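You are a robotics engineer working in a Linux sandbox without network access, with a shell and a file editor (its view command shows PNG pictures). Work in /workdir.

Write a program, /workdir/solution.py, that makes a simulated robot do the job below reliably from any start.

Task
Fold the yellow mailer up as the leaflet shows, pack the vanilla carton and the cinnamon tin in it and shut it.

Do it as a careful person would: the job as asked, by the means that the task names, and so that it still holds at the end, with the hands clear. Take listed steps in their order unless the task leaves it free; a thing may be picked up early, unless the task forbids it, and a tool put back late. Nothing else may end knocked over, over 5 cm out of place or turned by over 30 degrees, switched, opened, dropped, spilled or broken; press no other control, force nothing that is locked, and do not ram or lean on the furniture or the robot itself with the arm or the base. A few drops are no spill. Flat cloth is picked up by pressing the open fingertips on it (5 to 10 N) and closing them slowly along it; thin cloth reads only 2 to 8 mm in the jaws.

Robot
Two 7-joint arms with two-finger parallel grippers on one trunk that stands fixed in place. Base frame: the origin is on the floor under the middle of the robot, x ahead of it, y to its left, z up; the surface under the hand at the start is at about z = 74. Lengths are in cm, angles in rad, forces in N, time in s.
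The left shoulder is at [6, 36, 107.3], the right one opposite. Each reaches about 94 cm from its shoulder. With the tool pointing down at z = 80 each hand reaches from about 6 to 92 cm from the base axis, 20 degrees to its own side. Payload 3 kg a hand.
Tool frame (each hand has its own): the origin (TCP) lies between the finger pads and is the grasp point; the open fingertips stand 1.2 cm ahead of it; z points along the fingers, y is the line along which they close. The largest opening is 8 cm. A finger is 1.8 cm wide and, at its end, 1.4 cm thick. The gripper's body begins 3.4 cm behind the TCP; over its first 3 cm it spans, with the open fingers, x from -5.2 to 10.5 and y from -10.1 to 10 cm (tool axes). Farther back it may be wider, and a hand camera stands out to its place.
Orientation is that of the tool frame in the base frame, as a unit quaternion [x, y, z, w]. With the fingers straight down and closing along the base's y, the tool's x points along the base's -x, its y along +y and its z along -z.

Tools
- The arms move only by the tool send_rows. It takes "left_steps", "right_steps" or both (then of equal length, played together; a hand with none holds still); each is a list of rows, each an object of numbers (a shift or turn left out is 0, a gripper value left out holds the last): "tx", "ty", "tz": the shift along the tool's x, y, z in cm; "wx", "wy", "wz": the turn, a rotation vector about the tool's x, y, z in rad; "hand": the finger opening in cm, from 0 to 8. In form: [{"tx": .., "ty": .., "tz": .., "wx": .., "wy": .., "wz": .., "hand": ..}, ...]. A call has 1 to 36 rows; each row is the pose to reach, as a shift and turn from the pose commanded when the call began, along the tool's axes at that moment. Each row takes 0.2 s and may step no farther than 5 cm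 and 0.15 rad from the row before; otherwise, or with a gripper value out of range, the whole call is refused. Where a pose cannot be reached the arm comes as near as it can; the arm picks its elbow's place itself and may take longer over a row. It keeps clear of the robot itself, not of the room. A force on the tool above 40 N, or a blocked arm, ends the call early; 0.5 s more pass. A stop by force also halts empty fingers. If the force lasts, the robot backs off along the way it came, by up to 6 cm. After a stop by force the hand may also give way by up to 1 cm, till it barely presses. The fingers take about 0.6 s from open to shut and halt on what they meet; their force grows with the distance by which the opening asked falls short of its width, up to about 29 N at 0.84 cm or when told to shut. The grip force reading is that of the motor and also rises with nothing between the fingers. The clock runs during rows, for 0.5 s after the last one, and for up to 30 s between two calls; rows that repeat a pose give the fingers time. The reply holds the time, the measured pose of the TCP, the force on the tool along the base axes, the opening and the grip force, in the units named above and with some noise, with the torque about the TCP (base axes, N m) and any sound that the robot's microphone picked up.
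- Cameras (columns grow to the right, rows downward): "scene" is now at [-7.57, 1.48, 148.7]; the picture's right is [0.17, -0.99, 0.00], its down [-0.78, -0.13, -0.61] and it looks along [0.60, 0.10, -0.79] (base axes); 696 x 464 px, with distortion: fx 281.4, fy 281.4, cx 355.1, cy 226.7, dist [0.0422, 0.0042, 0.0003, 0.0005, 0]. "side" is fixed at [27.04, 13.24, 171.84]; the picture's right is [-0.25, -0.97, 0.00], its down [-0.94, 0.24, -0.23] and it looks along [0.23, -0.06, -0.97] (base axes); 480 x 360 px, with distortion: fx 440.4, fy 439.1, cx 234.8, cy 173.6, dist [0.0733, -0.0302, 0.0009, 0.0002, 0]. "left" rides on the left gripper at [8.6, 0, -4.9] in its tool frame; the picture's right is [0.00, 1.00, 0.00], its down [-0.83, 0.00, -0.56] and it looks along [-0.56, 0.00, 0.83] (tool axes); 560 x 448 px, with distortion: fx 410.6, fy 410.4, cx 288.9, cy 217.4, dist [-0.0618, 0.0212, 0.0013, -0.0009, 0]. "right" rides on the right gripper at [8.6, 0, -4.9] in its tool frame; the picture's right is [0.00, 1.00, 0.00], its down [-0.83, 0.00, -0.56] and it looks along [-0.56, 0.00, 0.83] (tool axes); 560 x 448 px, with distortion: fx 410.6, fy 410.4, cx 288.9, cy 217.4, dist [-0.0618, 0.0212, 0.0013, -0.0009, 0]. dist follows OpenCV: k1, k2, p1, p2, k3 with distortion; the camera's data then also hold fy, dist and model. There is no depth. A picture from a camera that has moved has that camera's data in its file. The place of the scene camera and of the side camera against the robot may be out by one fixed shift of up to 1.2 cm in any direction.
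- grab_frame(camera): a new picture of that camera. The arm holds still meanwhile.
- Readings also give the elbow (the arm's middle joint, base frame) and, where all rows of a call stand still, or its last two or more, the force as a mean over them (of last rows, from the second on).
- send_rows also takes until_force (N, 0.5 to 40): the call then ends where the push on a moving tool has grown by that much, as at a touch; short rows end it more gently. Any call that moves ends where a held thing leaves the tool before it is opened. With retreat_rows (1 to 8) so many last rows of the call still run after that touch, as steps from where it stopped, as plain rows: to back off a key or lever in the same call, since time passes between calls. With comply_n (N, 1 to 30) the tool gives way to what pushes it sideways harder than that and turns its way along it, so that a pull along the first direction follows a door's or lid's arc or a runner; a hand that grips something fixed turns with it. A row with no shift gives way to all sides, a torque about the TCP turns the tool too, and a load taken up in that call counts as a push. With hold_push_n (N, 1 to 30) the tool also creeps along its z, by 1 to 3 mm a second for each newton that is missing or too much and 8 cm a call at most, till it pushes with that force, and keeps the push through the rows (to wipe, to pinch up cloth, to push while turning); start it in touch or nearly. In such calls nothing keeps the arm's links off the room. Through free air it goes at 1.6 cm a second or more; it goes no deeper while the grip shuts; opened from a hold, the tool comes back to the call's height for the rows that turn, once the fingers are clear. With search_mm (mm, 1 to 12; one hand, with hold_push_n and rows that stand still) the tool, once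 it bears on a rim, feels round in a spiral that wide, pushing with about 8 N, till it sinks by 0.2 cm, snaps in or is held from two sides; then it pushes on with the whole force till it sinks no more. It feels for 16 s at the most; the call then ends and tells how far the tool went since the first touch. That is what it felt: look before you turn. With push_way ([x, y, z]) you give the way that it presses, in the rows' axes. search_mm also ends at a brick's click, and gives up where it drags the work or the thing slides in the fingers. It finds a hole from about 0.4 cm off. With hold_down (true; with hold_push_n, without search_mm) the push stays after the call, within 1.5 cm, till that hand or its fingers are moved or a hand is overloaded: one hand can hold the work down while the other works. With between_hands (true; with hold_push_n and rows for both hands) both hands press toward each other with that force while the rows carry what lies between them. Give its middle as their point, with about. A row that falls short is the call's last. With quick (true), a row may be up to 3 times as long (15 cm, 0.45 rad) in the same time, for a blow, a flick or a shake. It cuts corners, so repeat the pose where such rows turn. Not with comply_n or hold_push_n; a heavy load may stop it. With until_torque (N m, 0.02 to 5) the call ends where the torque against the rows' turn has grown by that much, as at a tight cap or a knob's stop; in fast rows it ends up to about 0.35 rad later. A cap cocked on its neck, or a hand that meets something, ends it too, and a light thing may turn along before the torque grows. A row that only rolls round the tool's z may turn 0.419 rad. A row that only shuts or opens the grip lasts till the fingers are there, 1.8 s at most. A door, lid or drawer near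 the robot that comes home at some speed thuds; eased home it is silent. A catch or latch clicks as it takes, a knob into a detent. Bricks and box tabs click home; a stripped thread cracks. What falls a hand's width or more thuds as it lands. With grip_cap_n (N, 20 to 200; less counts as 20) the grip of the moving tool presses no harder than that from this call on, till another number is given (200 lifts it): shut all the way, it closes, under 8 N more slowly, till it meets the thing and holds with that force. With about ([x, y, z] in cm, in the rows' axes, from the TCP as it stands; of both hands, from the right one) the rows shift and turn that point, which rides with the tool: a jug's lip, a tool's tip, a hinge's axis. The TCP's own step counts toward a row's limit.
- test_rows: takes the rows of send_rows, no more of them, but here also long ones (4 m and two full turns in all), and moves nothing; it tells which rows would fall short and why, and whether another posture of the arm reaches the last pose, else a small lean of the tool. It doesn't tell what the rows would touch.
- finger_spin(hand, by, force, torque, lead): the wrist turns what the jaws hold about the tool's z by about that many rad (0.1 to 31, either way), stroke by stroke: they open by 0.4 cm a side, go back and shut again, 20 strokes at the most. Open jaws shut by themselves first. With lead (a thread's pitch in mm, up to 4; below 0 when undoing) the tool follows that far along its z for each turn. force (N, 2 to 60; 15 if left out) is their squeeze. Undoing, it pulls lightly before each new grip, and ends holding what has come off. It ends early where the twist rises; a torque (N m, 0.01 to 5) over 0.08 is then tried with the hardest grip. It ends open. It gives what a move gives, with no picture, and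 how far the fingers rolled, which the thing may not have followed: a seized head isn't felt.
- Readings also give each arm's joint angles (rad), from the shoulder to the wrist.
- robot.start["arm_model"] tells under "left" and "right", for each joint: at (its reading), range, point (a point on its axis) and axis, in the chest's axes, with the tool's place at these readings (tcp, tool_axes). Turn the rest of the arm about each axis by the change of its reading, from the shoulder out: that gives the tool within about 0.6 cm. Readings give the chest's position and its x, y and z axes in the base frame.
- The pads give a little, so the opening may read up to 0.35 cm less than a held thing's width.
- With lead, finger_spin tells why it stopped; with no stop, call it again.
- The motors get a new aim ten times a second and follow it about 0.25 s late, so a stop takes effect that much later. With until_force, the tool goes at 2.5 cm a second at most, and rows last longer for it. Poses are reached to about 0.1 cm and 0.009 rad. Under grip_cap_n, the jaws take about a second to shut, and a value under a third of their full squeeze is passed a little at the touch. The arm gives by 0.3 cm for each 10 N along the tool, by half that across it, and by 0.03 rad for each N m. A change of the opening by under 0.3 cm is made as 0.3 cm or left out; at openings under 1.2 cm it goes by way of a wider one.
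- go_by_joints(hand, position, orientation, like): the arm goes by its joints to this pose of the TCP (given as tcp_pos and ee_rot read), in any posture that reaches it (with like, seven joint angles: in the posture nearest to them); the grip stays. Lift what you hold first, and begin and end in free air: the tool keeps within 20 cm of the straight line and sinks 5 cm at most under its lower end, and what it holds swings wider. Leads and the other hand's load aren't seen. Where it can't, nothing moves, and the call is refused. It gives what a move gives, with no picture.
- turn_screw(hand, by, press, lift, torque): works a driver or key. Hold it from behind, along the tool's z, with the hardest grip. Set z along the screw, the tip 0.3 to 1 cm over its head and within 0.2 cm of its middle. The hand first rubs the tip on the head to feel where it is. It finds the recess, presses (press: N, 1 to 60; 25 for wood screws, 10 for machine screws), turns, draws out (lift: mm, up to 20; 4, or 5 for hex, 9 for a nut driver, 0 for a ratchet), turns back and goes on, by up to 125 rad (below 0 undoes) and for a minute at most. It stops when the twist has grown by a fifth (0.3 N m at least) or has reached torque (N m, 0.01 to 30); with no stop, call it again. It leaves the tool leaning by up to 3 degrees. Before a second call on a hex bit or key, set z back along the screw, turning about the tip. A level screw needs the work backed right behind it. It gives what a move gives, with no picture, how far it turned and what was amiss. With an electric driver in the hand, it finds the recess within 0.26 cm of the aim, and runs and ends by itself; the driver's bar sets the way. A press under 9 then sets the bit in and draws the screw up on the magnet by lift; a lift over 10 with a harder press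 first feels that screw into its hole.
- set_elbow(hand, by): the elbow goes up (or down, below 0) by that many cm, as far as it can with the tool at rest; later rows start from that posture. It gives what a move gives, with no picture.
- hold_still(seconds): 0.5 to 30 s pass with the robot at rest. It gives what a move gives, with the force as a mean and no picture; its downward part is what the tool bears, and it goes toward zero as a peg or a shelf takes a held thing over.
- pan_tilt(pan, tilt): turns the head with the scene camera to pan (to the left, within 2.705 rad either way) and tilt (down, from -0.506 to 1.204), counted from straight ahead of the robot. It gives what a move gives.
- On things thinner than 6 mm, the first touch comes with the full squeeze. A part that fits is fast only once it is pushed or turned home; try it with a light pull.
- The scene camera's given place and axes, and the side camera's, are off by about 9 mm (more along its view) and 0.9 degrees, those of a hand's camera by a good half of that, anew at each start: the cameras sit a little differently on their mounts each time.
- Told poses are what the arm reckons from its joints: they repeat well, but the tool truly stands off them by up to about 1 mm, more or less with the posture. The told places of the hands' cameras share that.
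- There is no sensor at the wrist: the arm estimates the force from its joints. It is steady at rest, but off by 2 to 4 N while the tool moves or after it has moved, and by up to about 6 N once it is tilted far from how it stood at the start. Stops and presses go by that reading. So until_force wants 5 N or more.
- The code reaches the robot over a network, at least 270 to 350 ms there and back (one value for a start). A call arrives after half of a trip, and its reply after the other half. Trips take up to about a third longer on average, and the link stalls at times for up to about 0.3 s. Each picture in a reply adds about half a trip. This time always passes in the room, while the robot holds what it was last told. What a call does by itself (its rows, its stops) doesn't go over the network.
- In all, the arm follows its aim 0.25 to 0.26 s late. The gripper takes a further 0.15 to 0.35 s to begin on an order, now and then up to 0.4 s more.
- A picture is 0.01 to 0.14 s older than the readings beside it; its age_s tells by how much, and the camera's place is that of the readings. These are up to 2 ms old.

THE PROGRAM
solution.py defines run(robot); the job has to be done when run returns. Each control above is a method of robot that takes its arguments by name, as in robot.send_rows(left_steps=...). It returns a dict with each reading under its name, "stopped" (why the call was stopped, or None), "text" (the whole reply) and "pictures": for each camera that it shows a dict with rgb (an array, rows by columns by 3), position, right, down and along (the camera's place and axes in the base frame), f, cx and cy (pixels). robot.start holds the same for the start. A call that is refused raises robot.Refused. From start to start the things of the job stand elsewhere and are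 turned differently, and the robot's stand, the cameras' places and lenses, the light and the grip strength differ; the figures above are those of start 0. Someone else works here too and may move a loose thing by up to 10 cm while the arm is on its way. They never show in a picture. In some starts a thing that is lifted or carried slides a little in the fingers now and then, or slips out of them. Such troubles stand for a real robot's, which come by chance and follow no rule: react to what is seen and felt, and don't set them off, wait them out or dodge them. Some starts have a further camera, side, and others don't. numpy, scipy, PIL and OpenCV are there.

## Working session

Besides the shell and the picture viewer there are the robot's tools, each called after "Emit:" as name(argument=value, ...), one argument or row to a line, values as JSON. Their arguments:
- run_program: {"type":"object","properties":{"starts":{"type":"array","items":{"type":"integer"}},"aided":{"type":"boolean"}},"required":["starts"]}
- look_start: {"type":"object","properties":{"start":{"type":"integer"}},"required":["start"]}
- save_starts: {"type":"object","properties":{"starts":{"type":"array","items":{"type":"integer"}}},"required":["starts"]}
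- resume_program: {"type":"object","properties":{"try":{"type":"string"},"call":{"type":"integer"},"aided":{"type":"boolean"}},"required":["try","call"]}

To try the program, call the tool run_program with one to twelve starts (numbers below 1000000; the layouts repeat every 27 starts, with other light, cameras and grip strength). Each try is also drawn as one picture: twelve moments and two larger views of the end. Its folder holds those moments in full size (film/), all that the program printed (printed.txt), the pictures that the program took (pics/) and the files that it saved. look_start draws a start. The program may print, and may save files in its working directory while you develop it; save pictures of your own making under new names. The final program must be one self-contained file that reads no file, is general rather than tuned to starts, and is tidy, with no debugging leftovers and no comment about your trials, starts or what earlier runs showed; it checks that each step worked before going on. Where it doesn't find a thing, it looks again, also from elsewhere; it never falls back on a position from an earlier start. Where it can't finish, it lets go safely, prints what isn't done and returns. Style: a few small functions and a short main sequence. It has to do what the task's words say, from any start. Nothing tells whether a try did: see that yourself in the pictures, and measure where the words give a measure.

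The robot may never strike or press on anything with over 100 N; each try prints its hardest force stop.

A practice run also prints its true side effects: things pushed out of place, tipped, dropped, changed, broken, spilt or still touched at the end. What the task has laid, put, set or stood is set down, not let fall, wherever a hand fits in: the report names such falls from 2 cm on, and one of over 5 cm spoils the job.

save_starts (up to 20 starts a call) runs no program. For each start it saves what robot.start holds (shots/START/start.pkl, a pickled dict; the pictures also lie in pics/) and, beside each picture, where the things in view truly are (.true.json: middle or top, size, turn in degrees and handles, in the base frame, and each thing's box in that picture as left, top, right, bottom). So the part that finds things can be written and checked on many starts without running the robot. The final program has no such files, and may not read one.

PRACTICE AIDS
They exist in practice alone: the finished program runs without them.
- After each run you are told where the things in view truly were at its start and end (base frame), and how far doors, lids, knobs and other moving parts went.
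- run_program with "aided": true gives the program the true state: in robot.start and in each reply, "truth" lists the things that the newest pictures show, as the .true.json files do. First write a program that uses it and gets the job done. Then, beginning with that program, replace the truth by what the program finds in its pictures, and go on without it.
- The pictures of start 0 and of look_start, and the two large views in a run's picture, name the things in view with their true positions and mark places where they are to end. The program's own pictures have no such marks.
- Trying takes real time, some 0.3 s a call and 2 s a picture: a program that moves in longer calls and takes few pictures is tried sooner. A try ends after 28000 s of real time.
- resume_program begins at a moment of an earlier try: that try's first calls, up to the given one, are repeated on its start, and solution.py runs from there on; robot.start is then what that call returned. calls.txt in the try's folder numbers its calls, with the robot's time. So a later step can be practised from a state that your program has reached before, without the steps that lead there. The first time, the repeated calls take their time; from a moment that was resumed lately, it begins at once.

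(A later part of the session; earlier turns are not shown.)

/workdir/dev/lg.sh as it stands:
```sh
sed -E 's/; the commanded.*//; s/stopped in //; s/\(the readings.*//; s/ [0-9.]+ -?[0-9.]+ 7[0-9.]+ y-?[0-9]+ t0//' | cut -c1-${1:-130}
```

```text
truly, parts that move: yellow mailer front wall turns from 90 (shut) to 0 (open) degrees: 0 at the start, -11.4 to 91.3 on the way, 90.9 at the end; yellow mailer right front ear turns from 90 (shut) to 0 (open) degrees: -0 at the start, -0 to 161.8 on the way, 89.5 at the end; yellow mailer right lid wing turns from 90 (shut) to 0 (open) degrees: 0 at the start, 0 to 1.6 on the way, 1.3 at the end; yellow mailer right back ear turns from 90 (shut) to 0 (open) degrees: 0 at the start, 0 to 153.1 on the way, 89.5 at the end; yellow mailer left front ear turns from 90 (shut) to 0 (open) degrees: -0 at the start, -1.5 to 166.2 on the way, 89.5 at the end; yellow mailer lid turns from 90 (shut) to 0 (open) degrees: -0 at the start, -0.3 to 0.8 on the way, -0.1 at the end; yellow mailer tuck flap turns from 90 (shut) to 0 (open) degrees: -0 at the start, -0 to -0 on the way, -0 at the end; yellow mailer back wall turns from 90 (shut) to 0 (open) degrees: -0 at the start, -0 to 138 on the way, 89.4 at the end
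Not done: pack the vanilla carton, pack the cinnamon tin, shut the mailer (a hand is blocked).

start 86: the program ran to its end; ended at 924 s after 442 calls; force stops 0; side effects: none; picture: runs/058_start86/film.png
truly, at the start (base frame, cm): yellow mailer middle [59.1, 6.5, 74.1], turned -97.0 degrees; vanilla carton middle [61.3, 35.0, 74.8], turned 34.0 degrees; yellow mailer inside top [59.5, 6.5, 74.3], turned -97.0 degrees; cinnamon tin middle [63.1, -29.1, 74.8], turned -57.0 degrees; yellow mailer left inner wall middle [61.2, 24.7, 74.1], turned to 0.0 degrees (shut 90.0, open 0.0); yellow mailer left wall top middle [60.8, 21.5, 74.1], turned to 0.0 degrees (shut 90.0, open 0.0); yellow mailer right inner wall middle [56.9, -11.7, 74.1], turned to 0.0 degrees (shut 90.0, open 0.0); yellow mailer left outer wall middle [60.4, 18.2, 74.1], turned to -0.0 degrees (shut 90.0, open 0.0); yellow mailer right wall top middle [57.3, -8.5, 74.1], turned to 0.0 degrees (shut 90.0, open 0.0); yellow mailer left front ear middle [52.2, 18.3, 74.1], turned to -0.0 degrees (shut 90.0, open 0.0); yellow mailer right outer wall middle [57.7, -5.2, 74.1], turned to -0.0 degrees (shut 90.0, open 0.0); shredding drum middle [62.5, -39.5, 79.5], turned -90.0 degrees; yellow mailer right back ear middle [66.0, -5.2, 74.1], turned to 0.0 degrees (shut 90.0, open 0.0); yellow mailer left back ear middle [68.5, 16.4, 74.1], turned to 0.0 degrees (shut 90.0, open 0.0); yellow mailer right front ear middle [49.6, -3.3, 74.1], turned to -0.0 degrees (shut 90.0, open 0.0); grater housing middle [72.5, -39.0, 79.0], turned -90.0 degrees
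truly, at the end (base frame, cm): yellow mailer middle [55.6, 4.6, 74.1], turned -85.0 degrees; vanilla carton middle [55.3, 8.0, 75.1], turned 6.0 degrees; yellow mailer inside top [56.0, 4.7, 74.3], turned -85.0 degrees; cinnamon tin middle [55.2, 1.4, 75.1], turned -180.0 degrees; shredding drum middle [62.5, -39.5, 79.5], turned -90.0 degrees; grater housing middle [72.5, -39.0, 79.0], turned -90.0 degrees; yellow dish middle [52.0, -39.0, 76.1], turned -90.0 degrees; grater column middle [53.5, -51.0, 77.7], turned -90.0 degrees; hinge pin middle [65.7, 56.5, 74.8], turned -90.0 degrees; cheddar chunk middle [53.5, -60.0, 76.1], turned -90.0 degrees; grater base middle [68.5, -58.0, 76.0], turned -90.0 degrees; heat dial middle [75.5, 53.5, 74.8], turned -90.0 degrees; yellow mailer left wall top middle [54.9, 13.1, 80.1], turned to 89.0 degrees (shut 90.0, open 0.0); yellow mailer left outer wall middle [54.9, 13.5, 77.1], turned to 89.5 degrees (shut 90.0, open 0.0); yellow mailer left inner wall middle [54.9, 12.8, 77.2], turned to 90.3 degrees (shut 90.0, open 0.0); drip tray middle [66.7, 66.0, 75.0], turned -90.0 degrees
truly, parts that move: yellow mailer left inner wall turns from 90 (shut) to 0 (open) degrees: 0 at the start, 0 to 110 on the way, 90.3 at the end; yellow mailer left wall top turns from 90 (shut) to 0 (open) degrees: 0 at the start, 0 to 99.4 on the way, 89 at the end; yellow mailer right inner wall turns from 90 (shut) to 0 (open) degrees: 0 at the start, 0 to 109.5 on the way, 84.9 at the end; yellow mailer left outer wall turns from 90 (shut) to 0 (open) degrees: -0 at the start, -2.4 to 90.5 on the way, 89.5 at the end; yellow mailer right wall top turns from 90 (shut) to 0 (open) degrees: 0 at the start, 0 to 94.8 on the way, 94.4 at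 the end; yellow mailer left front ear turns from 90 (shut) to 0 (open) degrees: -0 at the start, -1.3 to 165.5 on the way, 90 at the end; yellow mailer right outer wall turns from 90 (shut) to 0 (open) degrees: -0 at the start, -2.1 to 90.4 on the way, 89.6 at the end; yellow mailer right back ear turns from 90 (shut) to 0 (open) degrees: 0 at the start, 0 to 152.6 on the way, 89.5 at the end
Not done: shut the mailer (the lid is not seen to be shut).

start 88: the program ran to its end; ended at 757 s after 370 calls; force stops 0; side effects: none; picture: runs/058_start88/film.png
truly, at the start (base frame, cm): yellow mailer middle [57.0, 0.5, 74.1], turned -120.0 degrees; vanilla carton middle [76.5, 17.2, 74.8], turned -74.0 degrees; yellow mailer inside top [57.3, 0.3, 74.3], turned -120.0 degrees; cinnamon tin middle [74.8, -32.3, 74.8], turned -144.0 degrees; yellow mailer right back ear middle [58.8, -13.0, 74.1], turned to 0.0 degrees (shut 90.0, open 0.0); yellow mailer left inner wall middle [66.0, 16.4, 74.1], turned to 0.0 degrees (shut 90.0, open 0.0); yellow mailer right inner wall middle [47.9, -15.4, 74.1], turned to 0.0 degrees (shut 90.0, open 0.0); yellow mailer left front ear middle [55.2, 14.0, 74.1], turned to -0.0 degrees (shut 90.0, open 0.0); yellow mailer right wall top middle [49.5, -12.6, 74.1], turned to 0.0 degrees (shut 90.0, open 0.0); yellow mailer left wall top middle [64.4, 13.6, 74.1], turned to 0.0 degrees (shut 90.0, open 0.0); yellow mailer right lid wing middle [66.6, -16.3, 74.1], turned to 0.0 degrees (shut 90.0, open 0.0); yellow mailer right outer wall middle [51.2, -9.8, 74.1], turned to -0.0 degrees (shut 90.0, open 0.0); yellow mailer left outer wall middle [62.8, 10.8, 74.1], turned to -0.0 degrees (shut 90.0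, open 0.0); shredding drum middle [57.5, -44.5, 79.5], turned -90.0 degrees; yellow mailer back wall middle [64.2, -3.6, 74.1], turned to -0.0 degrees (shut 90.0, open 0.0); grater housing middle [67.5, -44.0, 79.0], turned -90.0 degrees
truly, at the end (base frame, cm): vanilla carton middle [50.6, 2.4, 75.1], turned 4.0 degrees; shredding drum middle [57.5, -44.5, 79.5], turned -90.0 degrees; grater housing middle [67.5, -44.0, 79.0], turned -90.0 degrees; hinge pin middle [60.7, 51.5, 74.8], turned -90.0 degrees; yellow dish middle [47.0, -44.0, 76.1], turned -90.0 degrees; heat dial middle [70.5, 48.5, 74.8], turned -90.0 degrees; grater column middle [48.5, -56.0, 77.7], turned -90.0 degrees; drip tray middle [61.7, 61.0, 75.0], turned -90.0 degrees; grater base middle [63.5, -63.0, 76.0], turned -90.0 degrees; overflow ring middle [77.0, 58.5, 74.5], turned -90.0 degrees; cheddar chunk middle [48.5, -65.0, 76.1], turned -90.0 degrees; yellow mailer right wall top middle [50.0, -9.1, 80.0], turned to 93.7 degrees (shut 90.0, open 0.0); yellow mailer left wall top middle [49.5, 7.9, 80.0], turned to 91.9 degrees (shut 90.0, open 0.0); yellow mailer right outer wall middle [50.1, -9.5, 77.1], turned to 89.5 degrees (shut 90.0, open 0.0); leaflet middle [87.4, -63.0, 87.3], turned -90.0 degrees; yellow mailer right inner wall middle [50.0, -8.7, 77.1], turned to 85.6 degrees (shut 90.0, open 0.0)
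truly, parts that move: yellow mailer right back ear turns from 90 (shut) to 0 (open) degrees: 0 at the start, 0 to 150.7 on the way, 89.5 at the end; yellow mailer left inner wall turns from 90 (shut) to 0 (open) degrees: 0 at the start, 0 to 105.9 on the way, 87.5 at the end; yellow mailer right inner wall turns from 90 (shut) to 0 (open) degrees: 0 at the start, 0 to 108.6 on the way, 85.6 at the end; yellow mailer left front ear turns from 90 (shut) to 0 (open) degrees: -0 at the start, -1.4 to 165.5 on the way, 90.1 at the end; yellow mailer right wall top turns from 90 (shut) to 0 (open) degrees: 0 at the start, 0 to 94.9 on the way, 93.7 at the end; yellow mailer left wall top turns from 90 (shut) to 0 (open) degrees: 0 at the start, 0 to 99.3 on the way, 91.9 at the end; yellow mailer right lid wing turns from 90 (shut) to 0 (open) degrees: 0 at the start, 0 to 172 on the way, 97.7 at the end; yellow mailer right outer wall turns from 90 (shut) to 0 (open) degrees: -0 at the start, -2.9 to 90.4 on the way, 89.5 at the end
Done: the mailer is folded, packed and shut.

start 89: the program ran to its end; ended at 822 s after 424 calls; force stops 0; side effects: none; picture: runs/058_start89/film.png
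truly, at the start (base frame, cm): yellow mailer middle [53.9, -17.3, 74.1], turned -69.0 degrees; vanilla carton middle [64.0, 15.4, 74.8], turned -6.0 degrees; yellow mailer inside top [54.2, -17.2, 74.3], turned -69.0 degrees; cinnamon tin middle [45.6, -46.7, 74.8], turned -76.0 degrees; yellow mailer left back ear middle [57.6, -4.2, 74.1], turned to 0.0 degrees (shut 90.0, open 0.0); yellow mailer left lid wing middle [65.8, -2.1, 74.1], turned to 0.0 degrees (shut 90.0, open 0.0); yellow mailer left inner wall middle [47.2, -0.2, 74.1], turned to 0.0 degrees (shut 90.0, open 0.0); yellow mailer left wall top middle [48.4, -3.2, 74.1], turned to 0.0 degrees (shut 90.0, open 0.0); yellow mailer left outer wall middle [49.6, -6.3, 74.1], turned to -0.0 degrees (shut 90.0, open 0.0); yellow mailer back wall middle [61.7, -14.3, 74.1], turned to -0.0 degrees (shut 90.0, open 0.0); yellow mailer lid middle [69.3, -11.3, 74.1], turned to -0.0 degrees (shut 90.0, open 0.0); yellow mailer right front ear middle [50.1, -30.4, 74.1], turned to -0.0 degrees (shut 90.0, open 0.0); shredding drum middle [57.5, -59.5, 79.5], turned -90.0 degrees; yellow mailer left front ear middle [42.3, -10.1, 74.1], turned to -0.0 degrees (shut 90.0, open 0.0); yellow dish middle [47.0, -59.0, 76.1], turned -90.0 degrees; yellow mailer tuck flap middle [76.6, -8.5, 74.1], turned to -0.0 degrees (shut 90.0, open 0.0)
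truly, at the end (base frame, cm): yellow mailer middle [48.9, -8.6, 74.1], turned -97.0 degrees; vanilla carton middle [49.4, -8.6, 75.1], turned -6.0 degrees; yellow mailer inside top [49.3, -8.7, 74.3], turned -97.0 degrees; cinnamon tin middle [69.8, -25.3, 74.8], turned 179.0 degrees; hinge pin middle [60.7, 36.5, 74.8], turned -90.0 degrees; drip tray middle [61.7, 46.0, 75.0], turned -90.0 degrees; yellow mailer right lid wing middle [53.1, -19.1, 85.3], turned to 1.3 degrees (shut 90.0, open 0.0); heat dial middle [70.5, 33.5, 74.8], turned -90.0 degrees; shredding drum middle [57.5, -59.5, 79.5], turned -90.0 degrees; grater housing middle [67.5, -59.0, 79.0], turned -90.0 degrees; overflow ring middle [77.0, 43.5, 74.5], turned -90.0 degrees; yellow mailer right wall top middle [47.9, -17.1, 80.0], turned to 91.9 degrees (shut 90.0, open 0.0); yellow mailer tuck flap middle [54.4, -9.3, 93.1], turned to -0.0 degrees (shut 90.0, open 0.0); yellow dish middle [47.0, -59.0, 76.1], turned -90.0 degrees; yellow mailer right outer wall middle [47.8, -17.4, 77.1], turned to 89.5 degrees (shut 90.0, open 0.0); yellow mailer right inner wall middle [47.9, -16.7, 77.1], turned to 87.4 degrees (shut 90.0, open 0.0)
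truly, parts that move: yellow mailer left back ear turns from 90 (shut) to 0 (open) degrees: 0 at the start, -0.3 to 157.5 on the way, 89.5 at the end; yellow mailer left lid wing turns from 90 (shut) to 0 (open) degrees: 0 at the start, 0 to 1 on the way, 1 at the end; yellow mailer left inner wall turns from 90 (shut) to 0 (open) degrees: 0 at the start, 0 to 109.9 on the way, 88.5 at the end; yellow mailer left wall top turns from 90 (shut) to 0 (open) degrees: 0 at the start, 0 to 91 on the way, 90.9 at the end; yellow mailer left outer wall turns from 90 (shut) to 0 (open) degrees: -0 at the start, -2.9 to 90.4 on the way, 89.5 at the end; yellow mailer back wall turns from 90 (shut) to 0 (open) degrees: -0 at the start, -0 to 138.1 on the way, 89.5 at the end; yellow mailer lid turns from 90 (shut) to 0 (open) degrees: -0 at the start, -0.3 to 0.8 on the way, -0 at the end; yellow mailer right front ear turns from 90 (shut) to 0 (open) degrees: -0 at the start, -0 to 161.9 on the way, 89.5 at the end
Not done: pack the vanilla carton, pack the cinnamon tin, shut the mailer (the vanilla carton could not be packed).

start 91: the program ran to its end; ended at 677 s after 345 calls; force stops 2, the hardest at 57 N; side effects: none; picture: runs/058_start91/film.png
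truly, at the start (base frame, cm): yellow mailer middle [62.3, 0.5, 74.1], turned -136.0 degrees; vanilla carton middle [56.1, 32.0, 74.8], turned -135.0 degrees; yellow mailer inside top [62.5, 0.2, 74.3], turned -136.0 degrees; cinnamon tin middle [54.5, -24.8, 74.8], turned -134.0 degrees; shredding drum middle [62.5, -39.5, 79.5], turned -90.0 degrees; yellow mailer left front ear middle [64.3, 14.0, 74.1], turned to -0.0 degrees (shut 90.0, open 0.0); yellow mailer right lid wing middle [66.8, -18.3, 74.1], turned to 0.0 degrees (shut 90.0, open 0.0); grater housing middle [72.5, -39.0, 79.0], turned -90.0 degrees; yellow mailer right back ear middle [60.2, -13.0, 74.1], turned to 0.0 degrees (shut 90.0, open 0.0); yellow mailer front wall middle [56.4, 6.4, 74.1], turned to 0.0 degrees (shut 90.0, open 0.0); yellow mailer lid middle [73.8, -11.3, 74.1], turned to -0.0 degrees (shut 90.0, open 0.0); yellow mailer tuck flap middle [79.3, -16.9, 74.1], turned to -0.0 degrees (shut 90.0, open 0.0); yellow mailer back wall middle [68.1, -5.5, 74.1], turned to -0.0 degrees (shut 90.0, open 0.0); yellow mailer left outer wall middle [70.7, 8.8, 74.1], turned to -0.0 degrees (shut 90.0, open 0.0); yellow mailer left wall top middle [73.0, 11.1, 74.1], turned to 0.0 degrees (shut 90.0, open 0.0); yellow mailer right wall top middle [51.5, -10.1, 74.1], turned to 0.0 degrees (shut 90.0, open 0.0)
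truly, at the end (base frame, cm): yellow mailer middle [51.7, -1.4, 74.1], turned -89.0 degrees; vanilla carton middle [54.2, 19.7, 74.8], turned -174.0 degrees; yellow mailer inside top [52.1, -1.4, 74.3], turned -89.0 degrees; cinnamon tin middle [76.5, -23.2, 74.8], turned -180.0 degrees; yellow mailer tuck flap middle [56.9, -1.3, 93.1], turned to -0.0 degrees (shut 90.0, open 0.0); yellow mailer lid middle [57.0, -1.3, 85.3], turned to 0.8 degrees (shut 90.0, open 0.0); shredding drum middle [62.5, -39.5, 79.5], turned -90.0 degrees; yellow mailer left lid wing middle [56.9, 8.6, 85.3], turned to -0.5 degrees (shut 90.0, open 0.0); yellow mailer right lid wing middle [57.2, -11.1, 85.3], turned to 1.3 degrees (shut 90.0, open 0.0); yellow mailer left wall top middle [51.6, 7.1, 80.0], turned to 92.3 degrees (shut 90.0, open 0.0); yellow mailer right wall top middle [51.9, -9.9, 80.1], turned to 84.5 degrees (shut 90.0, open 0.0); yellow mailer front wall middle [46.4, -1.5, 77.1], turned to 90.8 degrees (shut 90.0, open 0.0); grater housing middle [72.5, -39.0, 79.0], turned -90.0 degrees; yellow dish middle [52.0, -39.0, 76.1], turned -90.0 degrees; grater column middle [53.5, -51.0, 77.7], turned -90.0 degrees; yellow mailer left front ear middle [48.6, 7.1, 76.9], turned to 89.5 degrees (shut 90.0, open 0.0)
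truly, parts that move: yellow mailer left front ear turns from 90 (shut) to 0 (open) degrees: -0 at the start, -0.2 to 163.4 on the way, 89.5 at the end; yellow mailer right lid wing turns from 90 (shut) to 0 (open) degrees: 0 at the start, 0 to 1.5 on the way, 1.3 at the end; yellow mailer right back ear turns from 90 (shut) to 0 (open) degrees: 0 at the start, 0 to 155.8 on the way, 89.5 at the end; yellow mailer front wall turns from 90 (shut) to 0 (open) degrees: 0 at the start, -9 to 91.5 on the way, 90.8 at the end; yellow mailer lid turns from 90 (shut) to 0 (open) degrees: -0 at the start, -1.1 to 1.4 on the way, 0.8 at the end; yellow mailer tuck flap turns from 90 (shut) to 0 (open) degrees: -0 at the start, -0 to -0 on the way, -0 at the end; yellow mailer back wall turns from 90 (shut) to 0 (open) degrees: -0 at the start, -0 to 137.4 on the way, 90 at the end; yellow mailer left outer wall turns from 90 (shut) to 0 (open) degrees: -0 at the start, -2.7 to 90.4 on the way, 89.5 at the end
Not done: pack the vanilla carton, pack the cinnamon tin, shut the mailer (a hand is blocked).

start 94: the program ran to its end; ended at 5 s after 4 calls; force stops 0; side effects: none; picture: runs/058_start94/film.png
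truly, at the start (base frame, cm): yellow mailer middle [60.3, 8.0, 74.1], turned 134.0 degrees; vanilla carton middle [76.7, 20.5, 74.8], turned -155.0 degrees; yellow mailer inside top [60.0, 7.7, 74.3], turned 134.0 degrees; cinnamon tin middle [68.3, -32.4, 74.8], turned -90.0 degrees; yellow mailer left lid wing middle [55.3, -10.6, 74.1], turned to 0.0 degrees (shut 90.0, open 0.0); yellow mailer right front ear middle [58.6, 21.5, 74.1], turned to -0.0 degrees (shut 90.0, open 0.0); yellow mailer tuck flap middle [42.9, -9.0, 74.1], turned to -0.0 degrees (shut 90.0, open 0.0); yellow mailer right inner wall middle [47.5, 21.1, 74.1], turned to 0.0 degrees (shut 90.0, open 0.0); yellow mailer right wall top middle [49.8, 18.8, 74.1], turned to 0.0 degrees (shut 90.0, open 0.0); yellow mailer right outer wall middle [52.1, 16.5, 74.1], turned to -0.0 degrees (shut 90.0, open 0.0); yellow mailer lid middle [48.5, -3.5, 74.1], turned to -0.0 degrees (shut 90.0, open 0.0); yellow mailer left back ear middle [62.0, -5.5, 74.1], turned to 0.0 degrees (shut 90.0, open 0.0); hinge pin middle [65.7, 46.5, 74.8], turned -90.0 degrees; yellow mailer front wall middle [66.3, 13.8, 74.1], turned to 0.0 degrees (shut 90.0, open 0.0); yellow mailer right back ear middle [46.8, 10.1, 74.1], turned to 0.0 degrees (shut 90.0, open 0.0); shredding drum middle [62.5, -49.5, 79.5], turned -90.0 degrees
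truly, at the end (base frame, cm): yellow mailer middle [60.3, 8.0, 74.1], turned 134.0 degrees; vanilla carton middle [76.7, 20.5, 74.8], turned -155.0 degrees; yellow mailer inside top [60.0, 7.7, 74.3], turned 134.0 degrees; cinnamon tin middle [68.3, -32.4, 74.8], turned -90.0 degrees; shredding drum middle [62.5, -49.5, 79.5], turned -90.0 degrees; hinge pin middle [65.7, 46.5, 74.8], turned -90.0 degrees; grater housing middle [72.5, -49.0, 79.0], turned -90.0 degrees; yellow dish middle [52.0, -49.0, 76.1], turned -90.0 degrees; heat dial middle [75.5, 43.5, 74.8], turned -90.0 degrees; drip tray middle [66.7, 56.0, 75.0], turned -90.0 degrees; grater column middle [53.5, -61.0, 77.7], turned -90.0 degrees; yellow mailer right front ear middle [58.6, 21.5, 74.1], turned to -0.0 degrees (shut 90.0, open 0.0); yellow mailer right inner wall middle [47.5, 21.1, 74.1], turned to 0.0 degrees (shut 90.0, open 0.0); yellow mailer right wall top middle [49.8, 18.8, 74.1], turned to 0.0 degrees (shut 90.0, open 0.0); yellow mailer right outer wall middle [52.1, 16.5, 74.1], turned to -0.0 degrees (shut 90.0, open 0.0); overflow ring middle [82.0, 53.5, 74.5], turned -90.0 degrees
truly, parts that move: yellow mailer left lid wing turns from 90 (shut) to 0 (open) degrees: 0 at the start, 0 to 0 on the way, 0 at the end; yellow mailer right front ear turns from 90 (shut) to 0 (open) degrees: -0 at the start, -0 to -0 on the way, -0 at the end; yellow mailer tuck flap turns from 90 (shut) to 0 (open) degrees: -0 at the start, -0 to -0 on the way, -0 at the end; yellow mailer right inner wall turns from 90 (shut) to 0 (open) degrees: 0 at the start, 0 to 0 on the way, 0 at the end; yellow mailer right wall top turns from 90 (shut) to 0 (open) degrees: 0 at the start, 0 to 0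 on the way, 0 at the end; yellow mailer right outer wall turns from 90 (shut) to 0 (open) degrees: -0 at the start, -0 to -0 on the way, -0 at the end; yellow mailer lid turns from 90 (shut) to 0 (open) degrees: -0 at the start, -0 to -0 on the way, -0 at the end; yellow mailer left back ear turns from 90 (shut) to 0 (open) degrees: 0 at the start, 0 to 0 on the way, 0 at the end
Not done: fold the mailer, pack the vanilla carton, pack the cinnamon tin, shut the mailer (it found no way there; nothing moved).

start 100: the program ran to its end; ended at 612 s after 307 calls; force stops 0; side effects: none; picture: runs/058_start100/film.png
truly, at the start (base frame, cm): yellow mailer middle [62.2, -15.2, 74.1], turned 50.0 degrees; vanilla carton middle [53.7, 27.9, 74.8], turned -57.0 degrees; yellow mailer inside top [61.9, -14.9, 74.3], turned 50.0 degrees; cinnamon tin middle [57.1, -39.6, 74.8], turned 59.0 degrees; yellow mailer left inner wall middle [50.4, -29.2, 74.1], turned to 0.0 degrees (shut 90.0, open 0.0); yellow mailer left wall top middle [52.5, -26.7, 74.1], turned to 0.0 degrees (shut 90.0, open 0.0); shredding drum middle [57.5, -49.5, 79.5], turned -90.0 degrees; yellow dish middle [47.0, -49.0, 76.1], turned -90.0 degrees; yellow mailer left outer wall middle [54.6, -24.2, 74.1], turned to -0.0 degrees (shut 90.0, open 0.0); yellow mailer left front ear middle [61.5, -28.8, 74.1], turned to -0.0 degrees (shut 90.0, open 0.0); yellow mailer left back ear middle [48.9, -18.2, 74.1], turned to 0.0 degrees (shut 90.0, open 0.0); yellow mailer tuck flap middle [43.5, 0.5, 74.1], turned to -0.0 degrees (shut 90.0, open 0.0); grater housing middle [67.5, -49.0, 79.0], turned -90.0 degrees; yellow mailer left lid wing middle [43.1, -12.1,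 74.1], turned to 0.0 degrees (shut 90.0, open 0.0); yellow mailer lid middle [49.5, -4.5, 74.1], turned to -0.0 degrees (shut 90.0, open 0.0); grater column middle [48.5, -61.0, 77.7], turned -90.0 degrees
truly, at the end (base frame, cm): yellow mailer middle [50.0, -1.6, 74.1], turned -90.0 degrees; vanilla carton middle [71.7, 24.9, 74.8], turned -1.0 degrees; yellow mailer inside top [50.4, -1.6, 74.3], turned -90.0 degrees; cinnamon tin middle [68.4, -25.0, 74.8], turned -2.0 degrees; yellow mailer tuck flap middle [56.2, -1.6, 93.1], turned to 0.0 degrees (shut 90.0, open 0.0); yellow mailer right lid wing middle [55.8, -11.4, 85.3], turned to 1.3 degrees (shut 90.0, open 0.0); yellow mailer right wall top middle [50.0, -10.1, 80.0], turned to 91.8 degrees (shut 90.0, open 0.0); yellow mailer lid middle [55.9, -1.6, 85.3], turned to -0.3 degrees (shut 90.0, open 0.0); yellow mailer right front ear middle [47.0, -10.1, 77.0], turned to 89.5 degrees (shut 90.0, open 0.0); yellow mailer right inner wall middle [50.0, -9.7, 77.1], turned to 87.5 degrees (shut 90.0, open 0.0); yellow mailer right outer wall middle [50.0, -10.4, 77.1], turned to 89.5 degrees (shut 90.0, open 0.0); yellow mailer front wall middle [44.6, -1.6, 77.1], turned to 89.8 degrees (shut 90.0, open 0.0); yellow mailer right back ear middle [53.2, -10.1, 77.0], turned to 89.4 degrees (shut 90.0, open 0.0); hinge pin middle [60.7, 46.5, 74.8], turned -90.0 degrees; yellow mailer back wall middle [55.6, -1.6, 77.1], turned to 87.9 degrees (shut 90.0, open 0.0); yellow mailer left lid wing middle [55.9, 8.3, 85.3], turned to 0.6 degrees (shut 90.0, open 0.0)
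truly, parts that move: yellow mailer left inner wall turns from 90 (shut) to 0 (open) degrees: 0 at the start, 0 to 96.1 on the way, 61.4 at the end; yellow mailer left wall top turns from 90 (shut) to 0 (open) degrees: 0 at the start, 0 to 55.8 on the way, 55.8 at the end; yellow mailer left outer wall turns from 90 (shut) to 0 (open) degrees: -0 at the start, -2.8 to 90.4 on the way, 51.9 at the end; yellow mailer left front ear turns from 90 (shut) to 0 (open) degrees: -0 at the start, -1.4 to 90.1 on the way, 90.1 at the end; yellow mailer left back ear turns from 90 (shut) to 0 (open) degrees: 0 at the start, -0.2 to 158.6 on the way, 84.9 at the end; yellow mailer tuck flap turns from 90 (shut) to 0 (open) degrees: -0 at the start, -0 to -0 on the way, 0 at the end; yellow mailer left lid wing turns from 90 (shut) to 0 (open) degrees: 0 at the start, 0 to 0.7 on the way, 0.6 at the end; yellow mailer lid turns from 90 (shut) to 0 (open) degrees: -0 at the start, -0.3 to 0.6 on the way, -0.3 at the end
Not done: fold the mailer, pack the vanilla carton, pack the cinnamon tin, shut the mailer (the tabs of the left wall did not click into their slots).

start 104: the program ran to its end; ended at 827 s after 399 calls; force stops 0; side effects: none; picture: runs/058_start104/film.png
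truly, at the start (base frame, cm): yellow mailer middle [52.9, -14.2, 74.1], turned 46.0 degrees; vanilla carton middle [46.6, 26.7, 74.8], turned 13.0 degrees; yellow mailer inside top [52.6, -13.9, 74.3], turned 46.0 degrees; cinnamon tin middle [39.6, -36.6, 74.8], turned -138.0 degrees; yellow mailer right lid wing middle [47.9, 4.5, 74.1], turned to 0.0 degrees (shut 90.0, open 0.0); shredding drum middle [52.5, -49.5, 79.5], turned -90.0 degrees; yellow mailer right back ear middle [54.6, -0.7, 74.1], turned to 0.0 degrees (shut 90.0, open 0.0); grater housing middle [62.5, -49.0, 79.0], turned -90.0 degrees; yellow mailer lid middle [41.0, -2.6, 74.1], turned to -0.0 degrees (shut 90.0, open 0.0); yellow mailer tuck flap middle [35.4, 2.8, 74.1], turned to -0.0 degrees (shut 90.0, open 0.0); yellow mailer back wall middle [46.9, -8.4, 74.1], turned to -0.0 degrees (shut 90.0, open 0.0); yellow mailer right outer wall middle [61.1, -5.7, 74.1], turned to -0.0 degrees (shut 90.0, open 0.0); yellow mailer right wall top middle [63.4, -3.4, 74.1], turned to 0.0 degrees (shut 90.0, open 0.0); yellow mailer right inner wall middle [65.7, -1.1, 74.1], turned to 0.0 degrees (shut 90.0, open 0.0); yellow dish middle [42.0, -49.0, 76.1], turned -90.0 degrees; yellow mailer left front ear middle [51.2, -27.7, 74.1], turned to -0.0 degrees (shut 90.0, open 0.0)
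truly, at the end (base frame, cm): vanilla carton middle [50.6, 1.2, 75.1], turned 2.0 degrees; grater housing middle [62.5, -49.0, 79.0], turned -90.0 degrees; shredding drum middle [52.5, -49.5, 79.5], turned -90.0 degrees; heat dial middle [65.5, 43.5, 74.8], turned -90.0 degrees; hinge pin middle [55.7, 46.5, 74.8], turned -90.0 degrees; drip tray middle [56.7, 56.0, 75.0], turned -90.0 degrees; overflow ring middle [72.0, 53.5, 74.5], turned -90.0 degrees; yellow dish middle [42.0, -49.0, 76.1], turned -90.0 degrees; grater column middle [43.5, -61.0, 77.7], turned -90.0 degrees; yellow mailer right wall top middle [49.9, -10.3, 80.0], turned to 93.8 degrees (shut 90.0, open 0.0); grater base middle [58.5, -68.0, 76.0], turned -90.0 degrees; yellow mailer right outer wall middle [49.9, -10.6, 77.1], turned to 89.6 degrees (shut 90.0, open 0.0); yellow mailer right inner wall middle [49.9, -9.9, 77.1], turned to 85.5 degrees (shut 90.0, open 0.0); leaflet middle [82.4, -68.0, 87.3], turned -90.0 degrees; yellow mailer left wall top middle [49.9, 6.7, 80.0], turned to 92.0 degrees (shut 90.0, open 0.0); yellow mailer left outer wall middle [49.9, 7.1, 77.1], turned to 89.5 degrees (shut 90.0, open 0.0)
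truly, parts that move: yellow mailer right lid wing turns from 90 (shut) to 0 (open) degrees: 0 at the start, 0 to 172 on the way, 96.8 at the end; yellow mailer right back ear turns from 90 (shut) to 0 (open) degrees: 0 at the start, 0 to 149.3 on the way, 89.4 at the end; yellow mailer lid turns from 90 (shut) to 0 (open) degrees: -0 at the start, -0.7 to 89.1 on the way, 89.1 at the end; yellow mailer tuck flap turns from 90 (shut) to 0 (open) degrees: -0 at the start, -0 to 115.1 on the way, 90.5 at the end; yellow mailer back wall turns from 90 (shut) to 0 (open) degrees: -0 at the start, -0 to 137.9 on the way, 91.2 at the end; yellow mailer right outer wall turns from 90 (shut) to 0 (open) degrees: -0 at the start, -2.7 to 90.4 on the way, 89.6 at the end; yellow mailer right wall top turns from 90 (shut) to 0 (open) degrees: 0 at the start, 0 to 99.1 on the way, 93.8 at the end; yellow mailer right inner wall turns from 90 (shut) to 0 (open) degrees: 0 at the start, 0 to 109.1 on the way, 85.5 at the end
Done: the mailer is folded, packed and shut.

start 107: the program ran to its end; ended at 591 s after 299 calls; force stops 0; side effects: none; picture: runs/058_start107/film.png
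truly, at the start (base frame, cm): yellow mailer middle [59.1, -6.5, 74.1], turned 16.0 degrees; vanilla carton middle [74.4, 18.3, 74.8], turned 62.0 degrees; yellow mailer inside top [58.9, -6.1, 74.3], turned 16.0 degrees; cinnamon tin middle [45.6, -25.0, 74.8], turned -71.0 degrees; yellow mailer right lid wing middle [64.1, 12.1, 74.1], turned to 0.0 degrees (shut 90.0, open 0.0); yellow mailer lid middle [54.6, 9.5, 74.1], turned to -0.0 degrees (shut 90.0, open 0.0); yellow mailer tuck flap middle [52.5, 17.0, 74.1], turned to -0.0 degrees (shut 90.0, open 0.0); yellow mailer right back ear middle [67.3, 4.3, 74.1], turned to 0.0 degrees (shut 90.0, open 0.0); yellow mailer back wall middle [56.8, 1.6, 74.1], turned to -0.0 degrees (shut 90.0, open 0.0); yellow mailer left lid wing middle [45.1, 6.9, 74.1], turned to 0.0 degrees (shut 90.0, open 0.0); shredding drum middle [57.5, -49.5, 79.5], turned -90.0 degrees; yellow mailer right outer wall middle [70.4, -3.3, 74.1], turned to -0.0 degrees (shut 90.0, open 0.0); yellow mailer right wall top middle [73.6, -2.5, 74.1], turned to 0.0 degrees (shut 90.0, open 0.0); yellow mailer left back ear middle [46.4, -1.5, 74.1], turned to 0.0 degrees (shut 90.0, open 0.0); grater housing middle [67.5, -49.0, 79.0], turned -90.0 degrees; yellow mailer right inner wall middle [76.7, -1.6, 74.1], turned to 0.0 degrees (shut 90.0, open 0.0)
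truly, at the end (base frame, cm): yellow mailer middle [50.0, -1.6, 74.1], turned -90.0 degrees; vanilla carton middle [49.7, 1.4, 75.1], turned -179.0 degrees; yellow mailer inside top [50.4, -1.6, 74.3], turned -90.0 degrees; cinnamon tin middle [71.9, -25.0, 74.8], turned 180.0 degrees; shredding drum middle [57.5, -49.5, 79.5], turned -90.0 degrees; grater housing middle [67.5, -49.0, 79.0], turned -90.0 degrees; hinge pin middle [60.7, 46.5, 74.8], turned -90.0 degrees; heat dial middle [70.5, 43.5, 74.8], turned -90.0 degrees; yellow dish middle [47.0, -49.0, 76.1], turned -90.0 degrees; drip tray middle [61.7, 56.0, 75.0], turned -90.0 degrees; grater column middle [48.5, -61.0, 77.7], turned -90.0 degrees; yellow mailer right lid wing middle [55.6, -11.5, 85.3], turned to 1.3 degrees (shut 90.0, open 0.0); overflow ring middle [77.0, 53.5, 74.5], turned -90.0 degrees; yellow mailer left lid wing middle [55.5, 8.3, 85.3], turned to 0.8 degrees (shut 90.0, open 0.0); yellow mailer right wall top middle [50.1, -10.2, 80.0], turned to 91.8 degrees (shut 90.0, open 0.0); grater base middle [63.5, -68.0, 76.0], turned -90.0 degrees
truly, parts that move: yellow mailer right lid wing turns from 90 (shut) to 0 (open) degrees: 0 at the start, 0 to 1.5 on the way, 1.3 at the end; yellow mailer lid turns from 90 (shut) to 0 (open) degrees: -0 at the start, -0.6 to 2.6 on the way, -0.2 at the end; yellow mailer tuck flap turns from 90 (shut) to 0 (open) degrees: -0 at the start, -0 to 0.1 on the way, -0 at the end; yellow mailer right back ear turns from 90 (shut) to 0 (open) degrees: 0 at the start, 0 to 155.1 on the way, 89.5 at the end; yellow mailer back wall turns from 90 (shut) to 0 (open) degrees: -0 at the start, -0 to 137.9 on the way, 89.4 at the end; yellow mailer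 left lid wing turns from 90 (shut) to 0 (open) degrees: 0 at the start, 0 to 0.9 on the way, 0.8 at the end; yellow mailer right outer wall turns from 90 (shut) to 0 (open) degrees: -0 at the start, -2.7 to 90.4 on the way, 89.5 at the end; yellow mailer right wall top turns from 90 (shut) to 0 (open) degrees: 0 at the start, 0 to 98.9 on the way, 91.8 at the end
Not done: pack the vanilla carton, pack the cinnamon tin, shut the mailer (the folded mailer was lost from sight).

start 85: the program ran to its end; ended at 769 s after 375 calls; force stops 0; side effects: none; picture: runs/058_start85/film.png
truly, at the start (base frame, cm): yellow mailer middle [46.6, -12.7, 74.1], turned -140.0 degrees; vanilla carton middle [41.4, 9.7, 74.8], turned -146.0 degrees; yellow mailer inside top [46.9, -13.0, 74.3], turned -140.0 degrees; cinnamon tin middle [44.8, -48.4, 74.8], turned 31.0 degrees; yellow mailer left front ear middle [49.7, 0.6, 74.1], turned to -0.0 degrees (shut 90.0, open 0.0); yellow mailer left outer wall middle [55.7, -5.1, 74.1], turned to -0.0 degrees (shut 90.0, open 0.0); yellow mailer left wall top middle [58.2, -3.0, 74.1], turned to 0.0 degrees (shut 90.0, open 0.0); shredding drum middle [52.5, -59.5, 79.5], turned -90.0 degrees; yellow mailer right lid wing middle [49.7, -31.7, 74.1], turned to 0.0 degrees (shut 90.0, open 0.0); yellow mailer left inner wall middle [60.7, -0.9, 74.1], turned to 0.0 degrees (shut 90.0, open 0.0); yellow mailer front wall middle [41.3, -6.3, 74.1], turned to 0.0 degrees (shut 90.0, open 0.0); yellow mailer left back ear middle [60.2, -12.0, 74.1], turned to 0.0 degrees (shut 90.0, open 0.0); yellow mailer tuck flap middle [62.2, -31.4, 74.1], turned to -0.0 degrees (shut 90.0, open 0.0); grater housing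 middle [62.5, -59.0, 79.0], turned -90.0 degrees; yellow mailer lid middle [57.2, -25.4, 74.1], turned to -0.0 degrees (shut 90.0, open 0.0); yellow mailer right back ear middle [43.5, -25.9, 74.1], turned to 0.0 degrees (shut 90.0, open 0.0)
truly, at the end (base frame, cm): yellow mailer middle [49.8, -2.0, 74.1], turned -90.0 degrees; vanilla carton middle [50.6, 1.2, 75.1], turned -179.0 degrees; hinge pin middle [55.7, 36.5, 74.8], turned -90.0 degrees; drip tray middle [56.7, 46.0, 75.0], turned -90.0 degrees; heat dial middle [65.5, 33.5, 74.8], turned -90.0 degrees; overflow ring middle [72.0, 43.5, 74.5], turned -90.0 degrees; grater housing middle [62.5, -59.0, 79.0], turned -90.0 degrees; shredding drum middle [52.5, -59.5, 79.5], turned -90.0 degrees; yellow dish middle [42.0, -59.0, 76.1], turned -90.0 degrees; yellow mailer right wall top middle [49.8, -10.5, 80.0], turned to 93.7 degrees (shut 90.0, open 0.0); yellow mailer right outer wall middle [49.8, -10.8, 77.1], turned to 89.5 degrees (shut 90.0, open 0.0); yellow mailer right inner wall middle [49.8, -10.1, 77.1], turned to 85.6 degrees (shut 90.0, open 0.0); yellow mailer left wall top middle [49.7, 6.5, 80.0], turned to 92.0 degrees (shut 90.0, open 0.0); yellow mailer left outer wall middle [49.7, 6.9, 77.1], turned to 89.5 degrees (shut 90.0, open 0.0); grater column middle [43.5, -71.0, 77.7], turned -90.0 degrees; yellow mailer left inner wall middle [49.7, 6.1, 77.1], turned to 87.3 degrees (shut 90.0, open 0.0)
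truly, parts that move: yellow mailer left front ear turns from 90 (shut) to 0 (open) degrees: -0 at the start, -1.5 to 165.3 on the way, 89.5 at the end; yellow mailer left outer wall turns from 90 (shut) to 0 (open) degrees: -0 at the start, -2.5 to 90.4 on the way, 89.5 at the end; yellow mailer left wall top turns from 90 (shut) to 0 (open) degrees: 0 at the start, 0 to 99.4 on the way, 92 at the end; yellow mailer right lid wing turns from 90 (shut) to 0 (open) degrees: 0 at the start, 0 to 172 on the way, 101.8 at the end; yellow mailer left inner wall turns from 90 (shut) to 0 (open) degrees: 0 at the start, 0 to 109.5 on the way, 87.3 at the end; yellow mailer front wall turns from 90 (shut) to 0 (open) degrees: 0 at the start, -12.2 to 91.1 on the way, 89.2 at the end; yellow mailer left back ear turns from 90 (shut) to 0 (open) degrees: 0 at the start, -0.6 to 154.4 on the way, 89.5 at the end; yellow mailer tuck flap turns from 90 (shut) to 0 (open) degrees: -0 at the start, -0 to 115.8 on the way, 91.1 at the end
Done: the mailer is folded, packed and shut.
```

```bash
cd /workdir; echo ==81; sh dev/lg.sh 140 < runs/058_start81/log.txt | tail -22; echo ==94; cat runs/058_start94/log.txt runs/058_start94/calls.txt; echo ==86; tail -8 runs/058_start86/log.txt | sh dev/lg.sh; echo ==107; tail -12 runs/058_start107/log.txt | sh dev/lg.sh; echo ==100; tail -32 runs/058_start100/log.txt | sh dev/lg.sh
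```

```text
==81
   item vanilla carton 0.64 0.19 0.044 [51.72 36.29 74.  ] 174.0
   pick vanilla carton 174.0 0 2.9
   blank share 0.97
174 blank err -0.08 -0.04 yaw 0.0  L 0,0,0 7.99 R -1,-1,-1 0.0  [vanilla] [leaflet 77.4 -53.0 87.3 y-90 t0] [leaflet 84.6 21.4 87.3 y-97 t0]
191 pinned err -0.08 -0.04 yaw 0.0  L 2,0,1 7.99 R -2,-5,19 7.95 
   still [-0.   -0.03] 0.0 0.5
199 near err -0.07 0.16 yaw -1.0 fw=55.5 L -4,0,-1 2.08 R 1,-4,20 7.95 
202 shut err -0.07 0.06 yaw 0.0 fw=59.6 L -2,-2,3 0.26 R 0,-1,19 7.95 
212 up err -0.17 0.17 yaw 0.0 fw=87.9 L 0,-2,2 0.26 R -3,-2,8 7.95 
  ! 214.8  ['left hand out of reach, approached as far as the arm can: row 5 (row 5: joint 3, 5, 6, 7 at its end (1 is at the shoulder); sho
  ! 215.8  ['left hand out of reach, approached as far as the arm can: row 1 (row 1: joint 3, 5, 6, 7 at its end (1 is at the shoulder); sho
216 most 37.1 3.4 76.7 y-88 t15 bw=7.1 fw=78.6 l=6 L -3,1,0 0.26 R -1,0,5 7.95 
  ! 217.3  ['left hand out of reach, approached as far as the arm can: row 1 (row 1: joint 3, 5, 6, 7 at its end (1 is at the shoulder); sho
  ! 227.2  ['left hand out of reach, approached as far as the arm can: row 1 (row 1: joint 3, 5, 6, 7 at its end (1 is at the shoulder); sho
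232 down err -0.15 0.06 yaw 0.0 bw=0.3 fw=88.9 L 0,0,1 0.26 R -1,0,-2 7.95  [vanilla]
263 ears err -0.15 0.06 yaw 0.0 rfe=82 L -2,-2,1 0.26 R -1,1,-1 5.97 
  ! 266.7  ['left hand out of reach, approached as far as the arm can: row 8 (row 8: joint 3, 5, 6 at its end (1 is at the shoulder); short 
  ! 267.7  ['left hand out of reach, approached as far as the arm can: row 1 (row 1: joint 3, 5, 6 at its end (1 is at the shoulder); short 
  ! 268.8  ['left hand out of reach, approached as far as the arm can: row 1 (row 1: joint 3, 5, 6, 7 at its end (1 is at the shoulder); sho
269 back err -4.60 -0.15 yaw 2.0 fw=88.1 L 1,0,2 0.26 R -1,0,-1 5.97 
Not done: fold the mailer, pack the vanilla carton, pack the cinnamon tin, shut the mailer (the front wall could not be handed over).
  ! 281.6  ['left hand out of reach, approached as far as the arm can: row 2 (row 2: joint 3, 5, 6 at its end (1 is at the shoulder); short 
==94
Not done: fold the mailer, pack the vanilla carton, pack the cinnamon tin, shut the mailer (it found no way there; nothing moved).
1 1.7 s send_rows
2 3.4 s send_rows
3 4.8 s send_rows
==86
873 found err 0.02 -0.07 yaw 0.0  L 0,0,-1 8.0 R 0,1,2 3.22 
883 press rwt=91 L 0,0,0 8.0 R -2,-3,15 6.02 
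892 shut1 bw=90.7 l=36 riw=87 rwt=93 L -3,1,7 4.26 R -2,-2,14 6.0 
900 shut4 l=87 rwt=95 L -2,1,2 4.85 R -1,-2,14 6.02 
910 shut6 fw=91.3 tf=47 L -2,2,9 7.49 R -2,-3,0 6.02 
918 end  L -1,1,1 7.49 R 0,-1,0 6.02  [vanilla 55.3 8.0 75.1 y6 t0] [cinnamo 55.2 1.4 75.1 y-180 t0]
   lid 0.53 0.41
Not done: shut the mailer (the lid is not seen to be shut).
==107
554 found err -0.23 0.80 yaw -0.7  L 1,2,0 3.03 R -1,-1,0 8.01 
   item vanilla carton 0.56 0.18 0.064 [71.47 25.01 74.  ] 90.0
   pick vanilla carton -90.0 0.0 2.91
575 lowered  L 0,0,-1 2.91 R -1,-1,0 8.01  [vanilla 49.7 1.3 75.7 y-179 t6]
584 packed  L 0,0,-1 3.89 R -1,-1,0 8.01 
   box [-0.01 -0.65] 3.4 share 0.50 cover 0.42 0.00
584 found err -0.19 0.16 yaw -4.1  L 0,0,-1 3.89 R -1,-1,0 8.01 
   box [-0.02 -0.53] 3.5 share 0.46 cover 0.42 0.00
584 found err -0.20 0.28 yaw -4.3  L 0,0,-1 3.89 R -1,-1,0 8.01 
   box [-0.02 -0.53] 3.5 share 0.46 cover 0.42 0.00
584 found err -0.20 0.28 yaw -4.2  L 0,0,-1 3.89 R -1,-1,0 8.01 
Not done: pack the vanilla carton, pack the cinnamon tin, shut the mailer (the folded mailer was lost from sight).
==100
444 pressed riw=92 L 1,-4,10 0.3 R -4,1,15 1.5 
449 seated bw=85.2 riw=87 row=90 L 0,-2,10 0.3 R -6,-1,17 3.0 
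456 out err -0.30 0.10 yaw -0.5 rwt=92 L -2,-1,12 0.3 R -1,0,0 3.0 
476 handed err -0.40 0.00 yaw 0.0 bw=87.6 L 1,0,0 3.0 R 0,0,-1 0.3 
504 back err -0.70 0.00 yaw 0.0 lfe=85 low=23 L 0,0,0 6.0 R -1,1,6 0.3 
514 raised 50.1 -1.7 74.2 y-91 t1 fw=89.8 lbe=90 low=90 L -2,7,4 0.0 R 0,-4,5 0.3 
  ! 530.1  ['row 3 (left hand): the held thing left the tool
535 170  L 0,2,4 1.57 R -1,-4,3 0.3 
539 pressed  L -3,4,19 1.68 R -1,-3,3 0.3 
541 squeezed  L -5,7,18 1.62 R 0,-3,3 0.3 
543 loose  L -4,6,20 1.65 R 0,-3,3 0.3 
546 pressed  L -5,7,21 1.65 R -1,-4,3 0.3 
548 squeezed  L -4,7,24 1.55 R -1,-4,3 0.3 
550 loose  L -3,6,19 1.5 R -1,-2,3 0.3 
552 pressed  L -5,7,23 1.43 R -1,-3,3 0.3 
554 squeezed  L -4,7,21 1.38 R -1,-3,3 0.3 
557 loose  L -5,8,26 1.48 R 0,-3,2 0.3 
560 pressed  L -4,7,24 1.5 R -1,-4,3 0.3 
562 squeezed  L -2,8,24 1.38 R 0,-4,2 0.3 
564 loose  L -4,8,20 1.52 R -1,-4,3 0.3 
567 pressed  L 1,6,16 1.57 R -1,-4,3 0.3 
569 squeezed  L 0,8,20 1.43 R -1,-4,3 0.3 
572 loose  L 1,7,20 1.52 R -1,-4,3 0.3 
574 pressed  L 1,5,17 1.52 R -1,-4,3 0.3 
577 squeezed  L -5,9,26 1.38 R -2,-7,5 0.3 
579 loose  L -5,7,20 1.52 R -1,-4,3 0.3 
582 pressed  L -5,7,20 1.52 R -1,-4,3 0.3 
585 squeezed  L -4,9,17 1.27 R -1,-4,3 0.3 
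587 loose  L -1,6,18 1.55 R -1,-5,3 0.3 
591 seated  L -2,-2,15 3.05 R -1,1,3 0.3 
598 out err -0.50 0.00 yaw 0.0 lbe=85 liw=61 lwt=56 L 0,-2,0 3.05 R -1,0,4 0.3 
Not done: fold the mailer, pack the vanilla carton, pack the cinnamon tin, shut the mailer (the tabs of the left wall did not clic
```

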